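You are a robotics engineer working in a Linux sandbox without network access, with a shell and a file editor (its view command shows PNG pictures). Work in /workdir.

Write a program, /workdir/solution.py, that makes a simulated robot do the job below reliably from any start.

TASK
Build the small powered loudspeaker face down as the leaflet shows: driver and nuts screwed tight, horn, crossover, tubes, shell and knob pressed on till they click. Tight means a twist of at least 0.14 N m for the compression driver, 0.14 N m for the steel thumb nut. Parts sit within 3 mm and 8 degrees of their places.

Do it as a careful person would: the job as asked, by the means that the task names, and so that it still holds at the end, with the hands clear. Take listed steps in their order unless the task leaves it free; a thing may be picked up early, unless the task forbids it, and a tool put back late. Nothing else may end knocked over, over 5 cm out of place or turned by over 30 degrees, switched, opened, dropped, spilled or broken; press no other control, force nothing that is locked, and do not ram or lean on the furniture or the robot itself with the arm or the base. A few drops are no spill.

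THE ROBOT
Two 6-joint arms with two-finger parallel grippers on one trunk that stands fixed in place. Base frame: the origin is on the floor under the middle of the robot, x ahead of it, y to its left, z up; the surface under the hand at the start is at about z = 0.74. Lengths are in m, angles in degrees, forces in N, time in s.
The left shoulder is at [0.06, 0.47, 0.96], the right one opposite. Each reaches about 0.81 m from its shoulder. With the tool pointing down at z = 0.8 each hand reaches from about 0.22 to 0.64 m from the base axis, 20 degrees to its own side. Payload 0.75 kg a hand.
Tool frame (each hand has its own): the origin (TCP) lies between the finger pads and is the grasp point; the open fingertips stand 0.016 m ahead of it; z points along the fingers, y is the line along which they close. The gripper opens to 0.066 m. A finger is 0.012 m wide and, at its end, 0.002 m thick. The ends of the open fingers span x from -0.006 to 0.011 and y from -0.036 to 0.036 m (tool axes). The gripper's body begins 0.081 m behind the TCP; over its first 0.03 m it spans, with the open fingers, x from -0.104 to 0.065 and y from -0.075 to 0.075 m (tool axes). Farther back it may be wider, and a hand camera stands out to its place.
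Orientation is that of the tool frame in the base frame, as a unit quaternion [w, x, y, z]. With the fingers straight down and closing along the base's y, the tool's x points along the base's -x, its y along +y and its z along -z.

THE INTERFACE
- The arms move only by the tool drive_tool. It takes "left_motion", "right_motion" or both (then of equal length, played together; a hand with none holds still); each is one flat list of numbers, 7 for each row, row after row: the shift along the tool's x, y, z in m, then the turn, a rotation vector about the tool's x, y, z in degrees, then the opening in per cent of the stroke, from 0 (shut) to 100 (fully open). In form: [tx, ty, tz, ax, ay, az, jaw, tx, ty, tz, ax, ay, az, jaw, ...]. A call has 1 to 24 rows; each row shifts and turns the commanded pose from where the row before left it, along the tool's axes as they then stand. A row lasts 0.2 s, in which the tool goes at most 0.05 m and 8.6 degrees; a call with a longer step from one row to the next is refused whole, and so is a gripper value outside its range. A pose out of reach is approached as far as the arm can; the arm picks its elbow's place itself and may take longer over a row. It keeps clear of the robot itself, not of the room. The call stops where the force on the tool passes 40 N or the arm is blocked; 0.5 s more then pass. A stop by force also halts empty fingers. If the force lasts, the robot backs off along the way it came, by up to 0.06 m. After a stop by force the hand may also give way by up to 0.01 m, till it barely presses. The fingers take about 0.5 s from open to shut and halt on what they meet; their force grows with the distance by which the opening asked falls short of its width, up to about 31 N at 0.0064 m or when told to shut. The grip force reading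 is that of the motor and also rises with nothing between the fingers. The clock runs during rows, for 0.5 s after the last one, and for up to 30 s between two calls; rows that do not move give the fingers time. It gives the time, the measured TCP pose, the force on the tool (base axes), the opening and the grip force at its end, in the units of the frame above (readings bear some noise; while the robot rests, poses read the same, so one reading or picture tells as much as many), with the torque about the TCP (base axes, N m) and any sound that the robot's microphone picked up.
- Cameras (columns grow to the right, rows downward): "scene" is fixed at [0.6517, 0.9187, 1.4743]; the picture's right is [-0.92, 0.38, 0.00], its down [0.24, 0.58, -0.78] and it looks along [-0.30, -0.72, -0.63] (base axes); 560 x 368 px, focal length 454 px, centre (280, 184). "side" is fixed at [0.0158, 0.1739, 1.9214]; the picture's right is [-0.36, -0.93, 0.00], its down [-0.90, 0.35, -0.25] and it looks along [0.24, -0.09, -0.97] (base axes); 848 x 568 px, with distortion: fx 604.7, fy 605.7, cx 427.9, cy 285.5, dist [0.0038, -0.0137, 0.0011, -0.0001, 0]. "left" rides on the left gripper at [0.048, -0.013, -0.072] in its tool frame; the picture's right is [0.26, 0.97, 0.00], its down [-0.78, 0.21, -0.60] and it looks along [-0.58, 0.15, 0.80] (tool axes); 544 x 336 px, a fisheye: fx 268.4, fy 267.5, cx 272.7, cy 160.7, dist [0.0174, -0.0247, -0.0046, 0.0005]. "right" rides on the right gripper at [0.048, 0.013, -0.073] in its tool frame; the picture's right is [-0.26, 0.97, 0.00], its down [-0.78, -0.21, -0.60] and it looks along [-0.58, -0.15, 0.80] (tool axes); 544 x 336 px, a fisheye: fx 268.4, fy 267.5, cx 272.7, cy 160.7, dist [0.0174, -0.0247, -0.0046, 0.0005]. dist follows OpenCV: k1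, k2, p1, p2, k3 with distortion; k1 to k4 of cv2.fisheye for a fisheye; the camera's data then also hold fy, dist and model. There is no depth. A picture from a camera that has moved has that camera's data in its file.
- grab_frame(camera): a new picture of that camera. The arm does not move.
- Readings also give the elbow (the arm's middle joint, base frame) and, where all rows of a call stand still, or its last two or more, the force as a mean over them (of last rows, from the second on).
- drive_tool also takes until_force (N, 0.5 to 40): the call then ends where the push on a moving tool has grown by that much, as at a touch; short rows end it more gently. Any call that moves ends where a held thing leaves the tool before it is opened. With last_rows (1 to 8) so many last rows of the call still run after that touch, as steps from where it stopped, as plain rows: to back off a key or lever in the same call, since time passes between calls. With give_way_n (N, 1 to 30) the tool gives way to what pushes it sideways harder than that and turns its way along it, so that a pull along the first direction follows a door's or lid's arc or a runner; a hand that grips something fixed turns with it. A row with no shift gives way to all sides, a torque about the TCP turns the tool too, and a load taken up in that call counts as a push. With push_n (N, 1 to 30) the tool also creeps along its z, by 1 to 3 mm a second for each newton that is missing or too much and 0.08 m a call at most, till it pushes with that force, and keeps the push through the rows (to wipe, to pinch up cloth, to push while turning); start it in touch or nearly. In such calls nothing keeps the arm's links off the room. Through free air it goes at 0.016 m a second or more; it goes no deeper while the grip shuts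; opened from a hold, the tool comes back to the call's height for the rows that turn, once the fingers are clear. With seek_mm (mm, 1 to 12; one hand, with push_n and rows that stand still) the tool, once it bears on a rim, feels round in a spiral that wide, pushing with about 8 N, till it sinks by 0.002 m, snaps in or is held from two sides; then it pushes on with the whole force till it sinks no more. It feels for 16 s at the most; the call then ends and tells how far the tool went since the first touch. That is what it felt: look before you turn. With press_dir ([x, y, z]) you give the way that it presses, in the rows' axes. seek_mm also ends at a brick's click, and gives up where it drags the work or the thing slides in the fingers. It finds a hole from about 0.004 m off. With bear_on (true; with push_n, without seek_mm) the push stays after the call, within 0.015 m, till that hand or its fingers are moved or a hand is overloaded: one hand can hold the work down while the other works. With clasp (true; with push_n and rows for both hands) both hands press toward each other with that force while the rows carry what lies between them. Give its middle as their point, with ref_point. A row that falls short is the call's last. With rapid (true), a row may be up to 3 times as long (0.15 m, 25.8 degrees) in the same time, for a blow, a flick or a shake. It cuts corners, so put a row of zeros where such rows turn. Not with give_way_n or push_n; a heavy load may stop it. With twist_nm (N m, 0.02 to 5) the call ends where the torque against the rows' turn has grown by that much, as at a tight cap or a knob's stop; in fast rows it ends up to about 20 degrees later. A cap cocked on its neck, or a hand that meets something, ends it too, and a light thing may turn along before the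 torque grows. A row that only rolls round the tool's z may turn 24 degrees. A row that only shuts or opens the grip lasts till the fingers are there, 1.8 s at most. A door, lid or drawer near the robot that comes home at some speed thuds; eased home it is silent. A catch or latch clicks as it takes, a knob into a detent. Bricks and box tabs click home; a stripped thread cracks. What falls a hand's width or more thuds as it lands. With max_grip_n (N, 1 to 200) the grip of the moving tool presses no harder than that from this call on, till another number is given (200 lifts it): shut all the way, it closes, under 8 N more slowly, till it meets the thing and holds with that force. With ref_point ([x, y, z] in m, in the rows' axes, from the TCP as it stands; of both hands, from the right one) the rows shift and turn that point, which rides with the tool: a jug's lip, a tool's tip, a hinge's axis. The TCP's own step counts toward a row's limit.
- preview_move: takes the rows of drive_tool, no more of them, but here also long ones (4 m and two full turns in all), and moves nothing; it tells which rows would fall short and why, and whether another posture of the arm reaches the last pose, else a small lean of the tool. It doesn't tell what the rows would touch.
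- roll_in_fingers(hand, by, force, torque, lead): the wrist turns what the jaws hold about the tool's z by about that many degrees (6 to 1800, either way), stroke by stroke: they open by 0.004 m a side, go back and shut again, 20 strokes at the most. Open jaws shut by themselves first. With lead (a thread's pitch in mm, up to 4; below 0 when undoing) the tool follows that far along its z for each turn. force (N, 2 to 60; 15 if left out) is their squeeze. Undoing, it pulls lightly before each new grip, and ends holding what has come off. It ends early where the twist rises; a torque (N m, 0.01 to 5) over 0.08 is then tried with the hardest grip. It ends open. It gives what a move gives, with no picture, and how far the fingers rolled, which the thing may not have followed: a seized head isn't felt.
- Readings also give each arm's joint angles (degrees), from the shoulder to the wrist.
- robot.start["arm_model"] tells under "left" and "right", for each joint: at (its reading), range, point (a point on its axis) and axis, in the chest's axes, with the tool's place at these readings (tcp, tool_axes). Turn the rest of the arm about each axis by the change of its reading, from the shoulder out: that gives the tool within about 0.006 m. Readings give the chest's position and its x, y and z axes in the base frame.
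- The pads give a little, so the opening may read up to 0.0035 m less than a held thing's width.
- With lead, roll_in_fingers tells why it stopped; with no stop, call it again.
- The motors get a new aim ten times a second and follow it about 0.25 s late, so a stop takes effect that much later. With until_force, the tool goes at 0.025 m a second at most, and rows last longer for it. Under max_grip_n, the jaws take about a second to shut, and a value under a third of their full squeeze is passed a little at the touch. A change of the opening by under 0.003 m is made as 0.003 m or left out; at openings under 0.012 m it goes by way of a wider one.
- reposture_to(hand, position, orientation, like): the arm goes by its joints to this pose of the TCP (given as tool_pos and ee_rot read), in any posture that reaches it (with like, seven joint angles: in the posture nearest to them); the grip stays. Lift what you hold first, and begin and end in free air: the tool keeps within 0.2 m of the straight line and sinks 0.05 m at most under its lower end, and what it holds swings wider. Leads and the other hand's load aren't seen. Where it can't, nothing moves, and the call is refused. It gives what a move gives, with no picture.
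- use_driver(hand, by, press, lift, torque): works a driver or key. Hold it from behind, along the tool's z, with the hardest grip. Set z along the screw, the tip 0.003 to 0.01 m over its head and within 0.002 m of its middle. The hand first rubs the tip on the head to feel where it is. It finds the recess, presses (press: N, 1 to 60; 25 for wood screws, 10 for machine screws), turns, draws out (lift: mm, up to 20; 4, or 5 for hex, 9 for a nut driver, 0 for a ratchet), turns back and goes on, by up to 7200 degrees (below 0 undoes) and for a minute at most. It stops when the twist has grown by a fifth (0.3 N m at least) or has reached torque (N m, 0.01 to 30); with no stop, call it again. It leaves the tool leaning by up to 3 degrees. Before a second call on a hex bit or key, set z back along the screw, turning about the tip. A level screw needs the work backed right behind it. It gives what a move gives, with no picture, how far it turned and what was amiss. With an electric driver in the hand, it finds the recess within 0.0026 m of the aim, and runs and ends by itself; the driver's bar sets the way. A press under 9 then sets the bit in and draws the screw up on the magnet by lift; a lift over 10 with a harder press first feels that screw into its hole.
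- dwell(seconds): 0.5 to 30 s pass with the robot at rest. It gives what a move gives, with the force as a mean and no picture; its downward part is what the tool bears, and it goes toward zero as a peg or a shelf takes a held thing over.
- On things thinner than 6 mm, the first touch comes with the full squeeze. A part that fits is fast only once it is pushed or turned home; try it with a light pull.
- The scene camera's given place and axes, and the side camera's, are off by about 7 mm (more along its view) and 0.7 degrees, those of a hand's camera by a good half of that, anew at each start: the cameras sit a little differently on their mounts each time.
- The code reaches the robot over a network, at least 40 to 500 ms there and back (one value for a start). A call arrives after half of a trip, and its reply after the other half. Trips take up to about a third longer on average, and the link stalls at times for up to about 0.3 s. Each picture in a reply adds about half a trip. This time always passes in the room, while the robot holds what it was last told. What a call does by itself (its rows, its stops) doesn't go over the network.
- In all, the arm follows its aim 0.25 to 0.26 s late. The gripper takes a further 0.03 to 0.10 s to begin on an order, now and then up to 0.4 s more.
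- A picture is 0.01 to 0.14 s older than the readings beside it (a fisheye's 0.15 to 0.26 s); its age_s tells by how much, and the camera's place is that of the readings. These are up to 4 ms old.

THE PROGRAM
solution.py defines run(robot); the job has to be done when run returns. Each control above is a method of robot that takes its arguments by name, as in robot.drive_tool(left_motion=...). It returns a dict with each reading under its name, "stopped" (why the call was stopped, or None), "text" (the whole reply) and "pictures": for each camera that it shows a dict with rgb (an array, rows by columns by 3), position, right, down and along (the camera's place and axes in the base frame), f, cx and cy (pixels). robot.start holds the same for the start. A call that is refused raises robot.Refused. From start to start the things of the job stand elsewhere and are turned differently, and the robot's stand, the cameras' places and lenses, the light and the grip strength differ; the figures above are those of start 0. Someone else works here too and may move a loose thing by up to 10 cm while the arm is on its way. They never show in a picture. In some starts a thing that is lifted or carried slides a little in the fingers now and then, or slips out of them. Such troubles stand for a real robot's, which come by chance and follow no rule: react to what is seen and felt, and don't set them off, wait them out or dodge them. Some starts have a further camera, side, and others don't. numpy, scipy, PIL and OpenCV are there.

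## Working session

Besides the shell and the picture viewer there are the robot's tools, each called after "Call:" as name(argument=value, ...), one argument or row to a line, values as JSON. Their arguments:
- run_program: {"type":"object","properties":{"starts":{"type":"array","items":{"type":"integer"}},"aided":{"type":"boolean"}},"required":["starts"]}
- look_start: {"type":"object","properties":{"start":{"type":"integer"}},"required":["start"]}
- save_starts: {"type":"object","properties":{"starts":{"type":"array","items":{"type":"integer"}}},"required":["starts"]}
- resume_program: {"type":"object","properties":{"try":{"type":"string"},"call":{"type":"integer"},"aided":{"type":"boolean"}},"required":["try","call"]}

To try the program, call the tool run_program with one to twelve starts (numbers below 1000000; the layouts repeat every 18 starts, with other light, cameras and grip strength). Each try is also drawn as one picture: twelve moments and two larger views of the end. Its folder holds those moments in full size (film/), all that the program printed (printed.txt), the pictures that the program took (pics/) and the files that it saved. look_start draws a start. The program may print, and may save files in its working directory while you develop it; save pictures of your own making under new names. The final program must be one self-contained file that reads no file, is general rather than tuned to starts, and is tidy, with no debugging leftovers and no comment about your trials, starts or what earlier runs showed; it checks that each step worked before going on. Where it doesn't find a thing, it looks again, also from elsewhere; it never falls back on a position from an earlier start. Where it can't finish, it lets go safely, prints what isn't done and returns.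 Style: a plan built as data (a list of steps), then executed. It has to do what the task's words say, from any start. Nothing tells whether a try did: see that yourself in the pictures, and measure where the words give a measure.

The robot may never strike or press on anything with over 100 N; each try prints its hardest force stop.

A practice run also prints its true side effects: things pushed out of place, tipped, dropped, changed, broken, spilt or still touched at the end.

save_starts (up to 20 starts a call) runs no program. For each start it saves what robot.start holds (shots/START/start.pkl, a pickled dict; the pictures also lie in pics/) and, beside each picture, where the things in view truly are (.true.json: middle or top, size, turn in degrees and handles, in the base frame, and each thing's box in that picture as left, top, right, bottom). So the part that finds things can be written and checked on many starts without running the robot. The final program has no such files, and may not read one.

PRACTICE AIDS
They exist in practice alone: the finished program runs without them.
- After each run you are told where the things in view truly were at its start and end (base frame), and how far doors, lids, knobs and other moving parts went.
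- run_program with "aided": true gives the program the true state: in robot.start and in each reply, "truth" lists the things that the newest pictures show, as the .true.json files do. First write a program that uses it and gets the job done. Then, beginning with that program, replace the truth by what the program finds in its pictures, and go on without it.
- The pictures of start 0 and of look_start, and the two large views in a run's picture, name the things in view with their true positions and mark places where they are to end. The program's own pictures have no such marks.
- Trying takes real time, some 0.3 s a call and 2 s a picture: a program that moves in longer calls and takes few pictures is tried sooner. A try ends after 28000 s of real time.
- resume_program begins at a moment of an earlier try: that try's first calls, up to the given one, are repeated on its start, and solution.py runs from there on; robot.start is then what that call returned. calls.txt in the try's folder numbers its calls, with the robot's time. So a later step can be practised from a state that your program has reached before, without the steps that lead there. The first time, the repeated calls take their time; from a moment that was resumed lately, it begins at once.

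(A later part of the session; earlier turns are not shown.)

```bash
cd /workdir; cat src/g_arm.py src/h_eyes.py src/i_room.py
```

```text
# ---------------------------------------------------------------- arms

STROKE = 0.066
SOFTNESS = np.radians([0.17, 0.168, 0.168, 0.6, 0.6, 0.0])
FRICTION = np.radians([0.24, 0.09, 0.06, 0.12, 0.05, 0.2])
LOAD_FRICTION = np.radians([0.0, 0.088, 0.1, 0.1, 0.1, 0.0])
SLACK = np.radians([0.07, 0.07, 0.07, 0.15, 0.15, 0.25])
MOST_ROWS = 24


class Trouble(Exception):
    """A step did not go as it should."""


class Arm:
    """One arm: where it truly is by its readings and their estimated errors, and how to get it somewhere."""

    def __init__(self, robot, belief, hand):
        start = robot.start
        self.robot, self.belief, self.hand = robot, belief, hand
        self.kinematics = Kinematics(start["arm_model"][hand], np.array(start["chest position"]))
        self.mount = inverse(tool_of(start, hand)) @ Picture(start["pictures"][hand]).read
        self.offsets = belief.add(np.radians([0.9, 0.9, 1.2, 2.5, 2.2, 3.2]))
        self.sag = belief.add(np.radians([0.03, 0.06]))
        self.stand = belief.add(spread_of(2.0, (0.25, 0.25, 0.01)))
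        self.reach = belief.add(np.array([0.3, 0.3, 1.5]) * MM)
        self.slack = belief.add(SLACK)
        self.seat = belief.add(spread_of(3.0, 0.3))
        self.held, self.load, self.jaw, self.pushing = None, 0.0, 100.0, 0.0
        self.q = self.kinematics.solve(tool_of(start, hand))
        self.way = np.zeros(6)
        self.note(start)

    def note(self, reply):
        q = self.kinematics.solve(tool_of(reply, self.hand))
        moved = np.degrees(np.abs(q - self.q)).max()
        keep = np.exp(-moved / 12) * (0.85 if moved > 0.15 else 1.0)
        self.belief.loosen(self.slack, SLACK * np.sqrt(1 - keep ** 2), keep)
        self.q, self.opening, self.reply = q, reply[self.hand + "_grip_width"], reply
        self.torque = self.kinematics.weight(q, self.load)

    def slots(self):
        return [*self.offsets, *self.sag, *self.stand, *self.reach, *self.slack]

    def frames(self, values, torque):
        """Joint errors, and the errors before the shoulder and after the last joint."""
        errors = values[self.offsets] + values[self.slack]
        errors[1:3] += values[self.sag] * torque[1:3]
        shoulder = self.kinematics.shoulder
        return errors, pose(shoulder) @ nudge(values[self.stand]) @ pose(-shoulder), pose(values[self.reach])

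    def pose(self, values=None, q=None):
        errors, before, after = self.frames(self.belief.mean if values is None else values, self.torque)
        return before @ self.kinematics.forward((self.q if q is None else q) + errors) @ after

    def camera_seat(self, values=None):
        step = (self.belief.mean if values is None else values)[self.seat]
        return pose(step[:3]) @ self.mount @ pose(rotation=turn(step[3:]))

    def camera(self, values=None):
        return self.pose(values) @ self.camera_seat(values)

    def joints_for(self, tool):
        """What the joints read when the tool is truly there."""
        torque = self.kinematics.weight(self.kinematics.solve(tool), self.load)
        errors, before, after = self.frames(self.belief.mean, torque)
        return self.kinematics.solve(inverse(before) @ tool @ inverse(after)) - errors

    def lead(self, q, way):
        """How far the command is ahead of joints that move this way."""
        torque = self.kinematics.weight(q, self.load)
        return way * (FRICTION + LOAD_FRICTION * np.abs(torque)) - SOFTNESS * torque

    def call(self, control, **arguments):
        reply = getattr(self.robot, control)(**arguments)
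        self.note(reply)
        return reply

    def drive(self, rows, **options):
        return self.call("drive_tool", **{self.hand + "_motion": [float(v) for row in rows for v in row]}, **options)

    def follow(self, path, rest=0, **options):
        """Leads the joint readings along a path, with the command ahead by the joints' sag and friction."""
        rows, way, last = [], np.zeros(6), self.q
        command = self.kinematics.forward(self.q + self.lead(self.q, self.way))
        for q in path:
            going = np.abs(q - last) > np.radians(0.06)
            way, last = np.where(going, np.sign(q - last), way), np.where(going, q, last)
            step = inverse(command) @ self.kinematics.forward(q + self.lead(q, way))
            rows += split_step(step, self.jaw)
            command = command @ step
        rows += [[0] * 6 + [self.jaw]] * rest
        self.way = way
        for first in range(0, len(rows), MOST_ROWS):
            reply = self.drive(rows[first:first + MOST_ROWS], **options)
            if reply["stopped"]:
                break
        return reply

    def path_to(self, tool, start, stride, degrees=7.0):
        """Joint path on which the wrist goes straight and the tool turns about the vertical as far as it can."""
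        kinematics, goal = self.kinematics, self.joints_for(tool)
        a, b = kinematics.forward(start), kinematics.forward(goal)
        change = b[:3, :3] @ a[:3, :3].T
        tilt = rotvec(about("z", -yaw_of(change)) @ change)
        wrists = [p[:3, 3] - kinematics.hand * p[:3, 2] for p in (a, b)]
        rolled = np.degrees(goal[0] - start[0] - goal[5] + start[5] - goal[3] * np.cos(goal[4])
                            + start[3] * np.cos(start[4]))
        yaw = rolled + wrap(yaw_of(change) - rolled)
        count = int(np.ceil(1.25 * max(norm(b[:3, 3] - a[:3, 3]) / stride,
                                       np.hypot(yaw, np.degrees(norm(tilt))) / degrees, 0.1)))
        path = []
        for share in np.arange(1, count + 1) / count:
            share = 0.5 * share + 0.25 * (1 - np.cos(np.pi * share))
            rotation = about("z", share * yaw) @ turn(share * tilt) @ a[:3, :3]
            wrist = wrists[0] + share * (wrists[1] - wrists[0])
            q = kinematics.solve(pose(wrist + kinematics.hand * rotation[:, 2], rotation))
            expected = start[5] + share * (goal[5] - start[5])
            q[5] = expected + np.radians(wrap(np.degrees(q[5] - expected)))
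            path.append(q)
        return path

    def move(self, *tools, stride=0.04, rest=0, **options):
        path = [self.q]
        for tool in tools:
            path += self.path_to(tool, path[-1], stride)
        return self.follow(path[1:], rest, **options)

    def miss(self, tool):
        """Distance and angle from the tool to a pose."""
        step = step_of(inverse(self.pose()) @ tool)
        return norm(step[:3]), float(np.degrees(norm(step[3:])))

    def settle(self, tool, within=0.8 * MM, tries=3):
        for _ in range(tries):
            distance, angle = self.miss(tool)
            if distance < within and angle < 0.7:
                break
            self.move(tool, stride=0.01, rest=1)

    def aim_jaws(self, opening):
        self.jaw = float(np.clip(100 * opening / STROKE, 0, 100))

    def still(self, rows, **options):
        return self.drive([[0] * 6 + [self.jaw]] * rows, **options)

    def grip(self, opening, force=200):
        self.aim_jaws(opening)
        return self.still(1, max_grip_n=force)

    def roll(self, degrees, pace, rest=0, **options):
        """Turns the last joint alone, by pace degrees a row; gives the reply and how far it went."""
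        count, before = min(int(abs(degrees) / pace) + 1, MOST_ROWS - rest), self.q[5]
        rows = [[0] * 5 + [np.clip(degrees / count, -pace, pace), self.jaw]] * count
        reply = self.drive(rows + [[0] * 6 + [self.jaw]] * rest, **options)
        return reply, float(np.degrees(self.q[5] - before))

    def bear_down(self, force):
        """Adds to the downward push by leading the command as far as the soft joints give to that force."""
        kinematics = self.kinematics
        give = SOFTNESS * (kinematics.weight(self.q, force / 9.81) - kinematics.weight(self.q))
        step = step_of(inverse(kinematics.forward(self.q)) @ kinematics.forward(self.q + give))
        rows = [[*share * step[:3], *np.degrees(share * step[3:]), self.jaw] for share in (0.4, 0.35, 0.25, 0, 0)]
        reply = self.drive(rows)
        self.pushing = 0.0 if reply["stopped"] else self.pushing + force
        return reply

    def ease(self):
        if self.pushing:
            self.bear_down(-self.pushing)

    def press(self, force, rows=4, **options):
        """Creeps straight down till the tool pushes with this force."""
        here, lower = (self.kinematics.forward(self.joints_for(lifted(self.pose(), -depth))) for depth in (0, 0.01))
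        down = unit((inverse(here) @ lower)[:3, 3])
        return self.still(rows, push_n=force, press_dir=down.tolist(), **options)


def split_step(step, jaw):
    """Rows short enough for the robot that make up a step of the tool."""
    spin = rotvec(step[:3, :3])
    count = int(max(norm(step[:3, 3]) / 0.049, np.degrees(norm(spin)) / 8.5)) + 1
    return [[*(turn(-spin * i / count) @ step[:3, 3] / count), *np.degrees(spin / count), jaw] for i in range(count)]
# ---------------------------------------------------------------- looking

POOR_MATCH, GOOD_MATCH = 0.33, 0.5


class Eyes:
    """Takes pictures with the hand cameras and fits the belief to them."""

    def __init__(self, robot, belief, things):
        self.robot, self.belief, self.things = robot, belief, things

    def grab(self, arm):
        return Picture(self.robot.grab_frame(camera=arm.hand)["pictures"][arm.hand])

    @staticmethod
    def fingers(arm, values=None):
        tool = inverse(arm.camera_seat(values))
        apart = pose((0, arm.opening / 2, 0))
        return [(FINGER, tool @ apart), (FINGER, tool @ MIRROR @ apart)]

    def in_view(self, arm, picture):
        camera = inverse(arm.camera())
        return [t for t in self.things if picture.sees(picture.project(apply(camera @ t.pose(), t.shape.corners))).any()]

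    def fitter(self, arm, picture, group, others=(), looser=np.zeros(6)):
        """A fit of a group of things, or of the fingers if it is empty, and the values that it works on."""
        slot = np.unique([*arm.seat, *(i for thing in group for i in (*thing.slots(), *arm.slots()))])
        cov = self.belief.cov[np.ix_(slot, slot)]
        if group:
            own = np.searchsorted(slot, group[0].root().slot)
            cov[own, own] += looser ** 2
        camera = inverse(arm.camera())
        hiding = [(t.shape, camera @ t.pose()) for t in others] + (self.fingers(arm) if group else [])

        def scene_of(step):
            values = self.belief.mean.copy()
            values[slot] += step
            view = inverse(arm.camera(values))
            bodies = [(t.shape, view @ t.pose(values)) for t in group] or self.fingers(arm, values)
            return [(picture, bodies, hiding, "table")]

        return slot, Fit(scene_of, cov)

    def find_seat(self, arm, picture):
        """Finds from the fingers how the camera sits on the hand."""
        slot, fit = self.fitter(arm, picture, [])
        results = []
        for offset in np.vstack([np.zeros(3), 4 * MM * np.eye(3), -4 * MM * np.eye(3)]):
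            fit.x = np.linalg.solve(fit.root, np.r_[offset, 0, 0, 0])
            results.append((fit.refine((20, 10, 4, 2)).support(), fit.values, fit.cov))
        self.belief.revise(slot, *max(results, key=lambda result: result[0])[1:])

    def match(self, arm, picture, group, others, insist):
        """Fits a rigid group of things; if told to insist, also further off than they were thought to be."""
        slot, fit = self.fitter(arm, picture, group, others)
        if not fit.settle():
            return {}
        if insist and fit.support() < GOOD_MATCH and fit.weight() > 15:
            root = group[0].root()
            looser = spread_of(4, 8) if root.parent else spread_of((9, 9, 0), (0, 0, 5))
            _, wider = self.fitter(arm, picture, group, others, looser)
            if wider.settle() and wider.support() > max(POOR_MATCH, fit.support()) + 0.1:
                self.belief.loosen(root.slot, looser)
                fit = wider
        if fit.support() > POOR_MATCH:
            self.belief.revise(slot, fit.values, fit.cov)
        return {thing: edges for thing, edges in zip(group, fit.edges) if edges.weight.sum() > 5}

    def absorb(self, arm, picture):
        """Fits the belief to a picture; gives the edges of each thing that it should show."""
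        things, eye, groups, seen = self.in_view(arm, picture), arm.camera()[:3, 3], {}, {}
        for thing in things:
            groups.setdefault(thing.root(), []).append(thing)
        distance = {root: np.linalg.norm(apply(root.pose(), root.shape.corners) - eye, axis=1).min() for root in groups}
        size = {root: norm(np.ptp(root.shape.corners, axis=0)) / distance[root] for root in groups}
        for rank, root in enumerate(sorted(groups, key=lambda root: (root is not arm.held, -size[root]))):
            if rank < 2 or distance[root] < 0.3 or rank < 6 and distance[root] < 0.45:
                root.may_slide(0.1, 0.05)
                others = [thing for thing in things if thing.root() is not root]
                seen.update(self.match(arm, picture, groups[root], others, distance[root] < 0.25))
        return seen

    def look(self, arm):
        return self.absorb(arm, self.grab(arm))
# ---------------------------------------------------------------- room

CELL = 2 * MM
CORNER, CELLS = np.array([-0.1, -0.9]), (560, 900)
STAND_FRONT, STAND_TOP = 0.18, 0.833
HAND_BODY = Shape().box("finger", -19.5, 0, 169, 150, -140, -81).cone("finger", 0, 0, 45, -240, -140)
HAND_CAMERA = Shape().box("finger", 0, 0, 30, 30, -30, 1)


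def cells_of(points):
    index = np.rint((points[..., :2] - CORNER) / CELL).astype(int)
    return np.clip(index[..., 0], 0, CELLS[0] - 1), np.clip(index[..., 1], 0, CELLS[1] - 1)


def disc(radius):
    return cv2.getStructuringElement(cv2.MORPH_ELLIPSE, (2 * round(radius / CELL) + 1,) * 2)


def hand_cloud(arm, opening):
    """Points on the hand in the tool frame."""
    finger = FINGER.skin(4 * MM) + (0, opening / 2, 0)
    body = HAND_BODY.skin(10 * MM)
    body = body[(body[:, 2] > -0.082) | (np.hypot(body[:, 0], body[:, 1]) > 0.04)]
    return np.vstack([finger, finger * (1, -1, 1), body, apply(arm.mount, HAND_CAMERA.skin(6 * MM))])


class Relief:
    """Heights of things over the table, seen from above."""

    def __init__(self, bodies, ground=None):
        self.heights = np.full(CELLS, TABLE, np.float32) if ground is None else ground.copy()
        for shape, place in bodies:
            points = apply(place, shape.skin(1.9 * MM))
            np.maximum.at(self.heights, cells_of(points), points[:, 2].astype(np.float32))
        self.grown = {}

    def clearance(self, places, cloud, margin):
        """Least height of a cloud of points, at each of the places, over all within the margin beside it."""
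        if margin not in self.grown:
            self.grown[margin] = cv2.dilate(self.heights, disc(margin))
        places = np.reshape(places, (-1, 4, 4))
        result = np.zeros(len(places))
        for first in range(0, len(places), 64):
            points = apply_all(places[first:first + 64], cloud)
            result[first:first + 64] = (points[..., 2] - self.grown[margin][cells_of(points)]).min(1)
        return result

    def crowding(self, places, cloud):
        """A cost for coming near things; infinite for touching them."""
        places = np.reshape(places, (-1, 4, 4))
        cost, near = np.zeros(len(places)), np.arange(len(places))
        for margin, price in ((12 * MM, 1.0), (8 * MM, 3.0), (4 * MM, np.inf)):
            near = near[self.clearance(places[near], cloud, margin) < 2.5 * MM]
            cost[near] = price
        return cost


class Room:
    """Where the table top is, and how high all is that is no part of the job."""

    def __init__(self, things):
        self.things = things
        self.top = np.zeros(CELLS, bool)
        self.ground = np.full(CELLS, TABLE, np.float32)
        self.ground[:round((STAND_FRONT - CORNER[0]) / CELL)] = STAND_TOP

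    def relief(self, but=None, ghosts=()):
        """The relief without one thing, and with bodies that are yet to come."""
        return Relief([*((t.shape, t.pose()) for t in self.things if but not in (t, t.root())), *ghosts], self.ground)

    def free(self, relief):
        """Distance of each cell from all that is not bare table."""
        bare = self.top & (cv2.dilate(relief.heights, disc(CELL)) < TABLE + MM)
        return cv2.distanceTransform(bare.astype(np.uint8), cv2.DIST_L2, 5) * CELL
```

```bash
cd /workdir; cat src/j_planner.py src/k_plan.py
```

```text
# ---------------------------------------------------------------- planning

ROUND = 24
STEEPEST = 51
STOPOVER = 4.0
TURNING_SPARE = 8 * MM
FINGERTIPS = np.array([3.5, 0, 16]) * MM
HAND_CORNERS = np.array([(-104, 0, -81), (60, 0, -63), (75, 0, -83), (-1.6, 0, 11), (8.5, 0, 11)]) * MM


@dataclass(frozen=True)
class Handling:
    """How a part is held, in kg, mm and degrees: at which points, how far down the fingers, and from where."""
    mass: float
    width: float
    points: tuple
    depth: float
    turns: int
    azimuths: tuple = (0,)
    tilt: int = 48
    slants: tuple = (0,)
    length: float = 0.0

    def opening(self, spare=18 * MM):
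        return min(self.width * MM + spare, STROKE)

    @cached_property
    def grips(self):
        """Tool poses in the part's frame, apart from its symmetries."""
        return np.array([pose(np.array(point) * MM, about("z", azimuth) @ about("x", slant) @ about("y", tilt) @ DOWN)
                         @ pose((-2.5 * MM, 0, -(self.depth + 0.3 * abs(slant)) * MM))
                         for slant in self.slants for point in self.points for azimuth in self.azimuths
                         for tilt in range(-self.tilt, self.tilt + 1, 8)])

    @cached_property
    def symmetries(self):
        ends = [np.eye(4)] + [pose((0, 0, self.length * MM), about("y", 180))] * (self.length > 0)
        return np.array([end @ flat_pose(0, 0, 0, 360 * i / self.turns) for end in ends for i in range(self.turns)])


HANDLING = {
    "woofer": Handling(0.55, 54, ((0, 0, 45),), 6, 4, tuple(range(0, 90, 15))),
    "nut": Handling(0.03, 21, ((0, 0, 17),), 9, ROUND, tilt=136),
    "crossover": Handling(0.05, 25, ((0, 0, 14),), 9, 2, (45, 60, 75, 90, 105, 120, 135)),
    "horn": Handling(0.06, 30, ((0, 0, 30),), 9, 2, tuple(range(0, 180, 15))),
    "driver": Handling(0.2, 52, ((0, 0, 17),), 8, ROUND),
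    "tube": Handling(0.01, 26, ((0, 0, 40),), 9, ROUND, tilt=104, length=55),
    "shell": Handling(0.4, 45, ((5, 72, 84), (5, -72, 84)), 4, 1, (0, 180)),
    "amplifier": Handling(0.25, 44, ((-18, 0, 26),), 9, 1, (90, 270), slants=(0, -7, 7, -14, 14)),
    "knob": Handling(0.01, 22, ((0, 0, 11),), 10, ROUND, tilt=136),
    "baffle": Handling(0.0, 5, tuple((x, y, 24) for x in (-20, 10) for y in (-86.7, 86.7)), 13.5, 1, (0, 180)),
}


@dataclass
class Leg:
    """One carry: the arm takes the thing with the tool at grip, in the thing's frame, and brings it to goal."""
    arm: Arm
    thing: Thing
    grip: np.ndarray
    goal: np.ndarray
    cost: float
    last: bool = True


def level(place):
    """A round thing's pose, turned about its axis so that y is level if it lies."""
    if abs(place[2, 2]) > 0.7:
        return place
    return place @ flat_pose(0, 0, 0, np.degrees(np.arctan2(place[2, 1], place[2, 0])))


def upright_grip(thing, yaw):
    handling = HANDLING[thing.kind]
    point = apply(thing.pose(), np.array(handling.points[0]) * MM)
    return backed(pose(point, about("z", yaw) @ DOWN), handling.depth * MM)


def outline_of(thing):
    """Points round the thing as it is seen from above when it stands, in its own frame."""
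    hull = np.pad(cv2.convexHull(thing.shape.corners[:, :2].astype(np.float32))[:, 0], ((0, 0), (0, 1)))
    if abs(thing.pose()[2, 2]) < 0.7:
        return thing.shape.corners
    return np.vstack([along_line(a, b, 0.015)[:, :3] for a, b in zip(hull, np.roll(hull, 1, 0))] + [hull])


def slid(place, shifts):
    """A pose after each of some shifts in x, y and degrees about its own upright."""
    places = np.tile(place, (len(shifts), 1, 1))
    places[:, :3, :3] = Rotation.from_euler("z", shifts[:, 2:], degrees=True).as_matrix() @ place[:3, :3]
    places[:, :2, 3] += shifts[:, :2]
    return places


def gap_to(thing, places, points):
    """Least level distance of some points from an oblong thing at each of the places."""
    local = (points[:, :2] - places[:, None, :2, 3]) @ places[:, :2, :2]
    return np.linalg.norm(np.maximum(np.abs(local) - thing.shape.corners[:, :2].max(0), 0), axis=-1).min(1)


class Planner:
    """Chooses arms, grips and places on the table."""

    def __init__(self, arms, room):
        self.arms, self.room, self.chance = arms, room, np.random.default_rng(0)

    @staticmethod
    def strain(arm, tools, rise=0.0):
        """Cost of working at tool poses, with room to go up from them; with a rise, of joining parts there."""
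        upward, cost = tools[..., 2, :3], np.full(tools.shape[:-2], np.inf)
        able = (upward[..., 2] < -np.cos(np.radians(STEEPEST))) & (np.abs(upward[..., 1]) < (0.05 if rise else 0.25))
        able &= (upward @ HAND_CORNERS.T).min(-1) + tools[..., 2, 3] > TABLE + 6 * MM
        tools, upward = tools[able], upward[able]
        cost[able] = np.maximum(arm.kinematics.strain(tools), arm.kinematics.strain(lifted(tools, rise + 0.015)))
        cost[able] += 25 * np.abs(upward[:, 1]) + 4 * (rise > 0) * upward[:, 0] ** 2
        return cost

    def holds(self, arm, kind, places, rise=0.0):
        """Least cost of each grip on a part at each of the places, whatever is around."""
        handling = HANDLING[kind]
        return np.vstack([self.strain(arm, (some[:, None] @ handling.symmetries)[:, :, None] @ handling.grips, rise).min(1)
                          for some in np.array_split(places, len(places) // 100 + 1)])

    def choices(self, arm, kind, place, relief, wanted=True, rise=0.0):
        """For each wanted grip, the least cost of it on a part at a place, and the symmetric place that gives it."""
        handling = HANDLING[kind]
        places = place @ handling.symmetries
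        tools = places[:, None] @ handling.grips
        cost = np.where(wanted, self.strain(arm, tools, rise), np.inf)
        able, cloud = np.isfinite(cost), hand_cloud(arm, handling.opening())
        cost[able] += np.max([relief.crowding(backed(tools[able], back), cloud) for back in (0, 0.02, 0.05)], 0)
        return cost.min(0), places[cost.argmin(0)]

    def takes(self, thing, relief):
        """For each arm the cost of each grip on the thing where it is, and that grip in the thing's frame."""
        handling, own, result = HANDLING[thing.kind], Relief([(thing.shape, thing.pose())]), {}
        for arm in self.arms:
            cost, places = self.choices(arm, thing.kind, level(thing.pose()), relief)
            tools = places @ handling.grips
            cost[own.clearance(tools, hand_cloud(arm, handling.opening()), 2 * MM) < 0.4 * MM] = np.inf
            result[arm] = cost, inverse(thing.pose()) @ tools
        return result

    def legs(self, thing, takes, goal, relief, rise=0.0):
        """The best carry to a goal for each arm that has one."""
        for arm, (cost, held) in takes.items():
            more, places = self.choices(arm, thing.kind, goal, relief, np.isfinite(cost), rise)
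            i = np.argmin(cost + more)
            if np.isfinite(more[i]):
                yield Leg(arm, thing, held[i], places[i] @ HANDLING[thing.kind].grips[i] @ inverse(held[i]), cost[i] + more[i])

    def spots(self, thing, relief):
        """Some poses in which the thing may rest on the table, with a cost for being cramped or far."""
        handling, free = HANDLING[thing.kind], self.room.free(relief)
        grid = np.array(list(itertools.product(np.arange(0.22, 0.7, 0.015), np.arange(-0.63, 0.64, 0.015))))
        grid = grid[free[cells_of(grid)] > 0.03]
        rests = [flat_pose(0, 0, 0, yaw) for yaw in np.arange(0, 360 / handling.turns, 15)]
        if abs(thing.pose()[2, 2]) < 0.7 or thing.pose()[2, 2] < 0 == handling.length:
            lying = pose((-handling.points[0][2] * MM, 0, handling.width * MM / 2), about("y", 90))
            rests = 6 * rests + [flat_pose(0, 0, 0, yaw) @ lying for yaw in range(0, 360, 20)]
        pairs = self.chance.permutation(len(grid) * len(rests))[:12000]
        places = np.array(rests)[pairs % len(rests)]
        places[:, :3, 3] += np.c_[grid[pairs // len(rests)], np.full(len(pairs), TABLE)]
        outline = thing.shape.corners if handling.turns == ROUND else outline_of(thing)
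        room = free[cells_of(apply_all(places, np.vstack([outline, outline / 2])))].min(1)
        places, room = places[room > 0.015][:900], room[room > 0.015][:900]
        far = np.linalg.norm(places[:, :2, 3] - thing.pose()[:2, 3], axis=1)
        return places, (np.maximum(0.04 - room, 0) / 0.015) ** 2 + 2 * far

    def route(self, thing, goal, rise, ghosts=()):
        """The first carry on the best way to a goal, which may lead over places on the table.

        With ghosts the thing is only put aside for now, where it can be taken when these bodies have come.
        """
        kind, relief, aside = thing.kind, self.room.relief(thing), bool(ghosts)
        takes = self.takes(thing, relief)
        found = [] if aside else list(self.legs(thing, takes, goal, relief, rise))
        if min((leg.cost for leg in found), default=np.inf) > 7:
            then = self.room.relief(thing, ghosts) if aside else relief
            places, price = self.spots(thing, then)
            holds = {arm: self.holds(arm, kind, places) for arm in self.arms}
            onward = {arm: self.holds(arm, kind, goal[None], rise)[0] if aside
                      else self.choices(arm, kind, goal, relief, rise=rise)[0] for arm in self.arms}
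            for _ in range(3):
                later = np.min([(holds[arm] + onward[arm]).min(1) for arm in self.arms], 0) + price + STOPOVER
                onward = {arm: np.vstack([onward[arm], holds[arm] + later[:, None]]).min(0) for arm in self.arms}
            total = np.min([(holds[arm] + takes[arm][0]).min(1) for arm in self.arms], 0)
            total += np.minimum(later, price + 60 if aside else np.inf)
            for i in np.argsort(total)[:60]:
                if total[i] >= min((leg.cost - 1 for leg in found), default=np.inf):
                    break
                for leg in self.legs(thing, takes, places[i], relief):
                    rest = min((self.choices(arm, kind, places[i], then)[0] + onward[arm]).min() for arm in self.arms)
                    leg.cost, leg.last = leg.cost + min(rest, 60) + price[i] + STOPOVER, False
                    found.append(leg)
        return min(found, key=lambda leg: leg.cost, default=None)

    def share_out(self, steps, baffle, ghosts=()):
        """For each step the loose thing that suits it, and the cost of bringing it there in one carry."""
        result = {}
        for kind in {step.kind for step in steps}:
            wanted = [step for step in steps if step.kind == kind]
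            loose = [thing for thing in self.room.things if thing.kind == kind and not thing.parent]
            if len(loose) < len(wanted):
                raise Trouble(f"a {kind} is missing")
            takes = [self.takes(thing, self.room.relief(thing, ghosts)) for thing in loose]
            gives = [{arm: self.holds(arm, kind, (baffle @ step.nominal())[None], step.rise * MM)[0] for arm in self.arms}
                     for step in wanted]
            cost = np.array([[min(min((take[arm][0] + give[arm]).min() for arm in self.arms), 20) for take in takes]
                             for give in gives])
            result.update({wanted[i]: (loose[j], cost[i, j]) for i, j in zip(*linear_sum_assignment(cost))})
        return result

    def upright(self, points):
        """Least cost of a tool that points straight down at each point, with room above it."""
        tools = np.tile(pose(rotation=DOWN), (len(points), 1, 1))
        tools[:, :3, 3] = points + 0.02 * UP
        stretch = np.min([arm.kinematics.stretch(tools) for arm in self.arms], 0)
        return np.where(stretch < REACH - 4 * MM, (np.maximum(stretch - 0.565, 0) / 0.015) ** 2, np.inf)

    def effort(self, places, steps):
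        """How awkward the steps are with the baffle at each of some places."""
        cost = np.zeros(len(places))
        for step in sorted(steps, key=lambda step: not step.twist):
            able = np.flatnonzero(np.isfinite(cost))
            sites = places[able] @ step.nominal()
            if step.twist:
                cost[able] += 0.6 * self.upright(sites[:, :3, 3] + 0.025 * UP)
            elif HANDLING[step.kind].mass > 0.1:
                thing = next(t for t in self.room.things if t.kind == step.kind)
                arm = min(self.arms, key=lambda a: a.kinematics.stretch(thing.pose()))
                cost[able] += 0.6 * self.holds(arm, step.kind, sites, step.rise * MM).min(1)
        return cost

    def station(self, baffle, steps):
        """The best place for the baffle from which the steps can be done, and the things in its way."""
        here, outline = baffle.pose(), outline_of(baffle)
        shifts = np.array(list(itertools.product(np.arange(-0.264, 0.1, 0.012), np.arange(-0.195, 0.2, 0.015),
                                                 np.arange(-40, 41, 10))))
        places = slid(here, shifts)
        inside = cv2.distanceTransform(self.room.top.astype(np.uint8), cv2.DIST_L2, 5) * CELL
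        core = inside[cells_of(apply_all(places, outline * (0.85, 0.72, 0)))].min(1)
        able = (core > 0) & (self.room.ground[cells_of(apply_all(places, outline * (1.2, 1.25, 0)))].max(1) < TABLE + MM)
        cost = 8 * np.hypot(*shifts[:, :2].T) + np.abs(shifts[:, 2]) / 30 + np.maximum(0.035 - core, 0) / 0.012
        cost[able] += self.effort(places[able], steps)
        able &= np.isfinite(cost)
        if not able.any():
            return self.station(baffle, steps[:-1]) if len(steps) > 1 else (None, [])
        shifts, places, cost, blocked = shifts[able], places[able], cost[able], {}
        for thing in [t for t in self.room.things if t.root() is not baffle]:
            points = apply(thing.pose(), outline_of(thing))
            gaps = [gap_to(baffle, slid(here, share * shifts), points) for share in (0, 0.3, 0.65, 1)]
            blocked[thing] = np.min(gaps[1:], 0) < np.minimum(0.012, gaps[0] - 3 * MM)
            size = norm(np.ptp(thing.shape.corners, axis=0))
            cost += np.where(blocked[thing], 0.5 + 20 * size, np.maximum(0.3 * size - 0.05 - gaps[-1], 0) / 0.015)
        best = np.argmin(cost)
        return places[best], [thing for thing in blocked if blocked[thing][best]]

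    def viewpoint(self, arm, point, distance, unlike=()):
        """A tool pose from which the camera sees a point from about this distance, and not along the given lines."""
        seat = arm.camera_seat()
        sight = seat[:3, :3] @ unit((0, -0.22, 1))
        turns = [about("z", azimuth) @ about("y", tilt) @ DOWN for azimuth in range(0, 360, 15) for tilt in range(-40, 41, 10)]
        tools = np.array([pose(point - r @ (seat[:3, 3] + distance * sight), r) for r in turns])
        lines = tools[:, :3, :3] @ sight
        cost = arm.kinematics.strain(tools) + 8 * (lines[:, 2] + 1)
        cost += np.degrees(np.abs(arm.kinematics.solve(tools) - arm.q)).max(1) / 60
        for line in unlike:
            cost += 6 * np.exp(-np.square(np.linalg.norm(lines - line, axis=1) / 0.4))
        able = np.flatnonzero(np.isfinite(cost))
        cost[able[self.room.relief().clearance(tools[able], hand_cloud(arm, STROKE), 20 * MM) < 0.02]] = np.inf
        return tools[np.argmin(cost)], cost.min()

    def stroke(self, thing):
        """The arm that can roll furthest round an upright thing, the yaw at which it begins, and how far it gets."""
        handling, relief, best = HANDLING[thing.kind], self.room.relief(but=thing), (None, 0.0, 0.0)
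        yaws = np.arange(0, 360, 10.0)
        tools = np.array([upright_grip(thing, yaw) for yaw in yaws])
        for arm in self.arms:
            order = np.argsort(arm.kinematics.solve(tools)[:, 5])
            free = np.isfinite(arm.kinematics.strain(lifted(tools, 0.012)))
            free &= np.isfinite(relief.crowding(tools, hand_cloud(arm, handling.opening(TURNING_SPARE))))
            for is_free, run in itertools.groupby(order, key=lambda i: free[i]):
                run = list(run)
                span = 10.0 * (len(run) - 1) - arm.kinematics.stretch(tools[0])
                if is_free and span > best[2]:
                    best = arm, yaws[run[0]], span
        return best

    def poke(self, arm, point, apart=None):
        """The best pose of the shut fingers with their tips on a point, away from some other points, and its cost."""
        turns = [about("z", azimuth) @ about("y", tilt) @ DOWN for azimuth in range(0, 360, 15) for tilt in range(-24, 25, 8)]
        tools, cloud = np.array([pose(point - r @ FINGERTIPS, r) for r in turns]), hand_cloud(arm, 0.0)
        cost = self.strain(arm, tools, 0.01) + self.room.relief().crowding(lifted(tools, 0.025), cloud)
        if apart is not None:
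            gaps = KDTree(apart).query(apply_all(tools, cloud[::8]))[0].min(1)
            cost += np.where(gaps > 0.03, np.maximum(0.08 - gaps, 0) / 0.01, np.inf)
        return tools[np.argmin(cost)], cost.min()
# ---------------------------------------------------------------- the plan

@dataclass(frozen=True)
class Step:
    """A part goes to a site on another part, in mm; it first meets that part when it is rise above the site."""
    name: str
    kind: str
    base: str
    site: tuple
    rise: float
    push: float = 0.0
    twist: float = 0.0
    thread: float = 0.0

    def local(self):
        return pose(np.array(self.site) * MM)

    def nominal(self):
        """The site in the baffle's frame."""
        below = [step for step in PLAN if step.kind == self.base]
        return below[0].nominal() @ self.local() if below else self.local()


PLAN = [
    Step("woofer", "woofer", "baffle", (-68, 0, 20), 18),
    Step("first woofer nut", "nut", "baffle", (-118, -50, 24), 14, twist=0.14, thread=5.3),
    Step("second woofer nut", "nut", "baffle", (-18, 50, 24), 14, twist=0.14, thread=5.3),
    Step("crossover", "crossover", "baffle", (24, 0, 25.2), 8.3, push=25),
    Step("horn", "horn", "baffle", (88, 0, 20), 7, push=25),
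    Step("compression driver", "driver", "horn", (0, 0, 36), 9, twist=0.14, thread=4),
    Step("first port tube", "tube", "baffle", (100, 64, 20), 7, push=25),
    Step("second port tube", "tube", "baffle", (100, -64, 20), 7, push=25),
    Step("rear shell", "shell", "baffle", (0, 0, 20), 8, push=28),
    Step("amplifier plate", "amplifier", "shell", (0, 0, 82), 17),
    Step("first plate nut", "nut", "shell", (-77, 0, 97), 13, twist=0.14, thread=5.3),
    Step("second plate nut", "nut", "shell", (77, 0, 97), 13, twist=0.14, thread=5.3),
    Step("volume knob", "knob", "amplifier", (36.3, 26.3, 16.3), 9.5, push=20),
]
```

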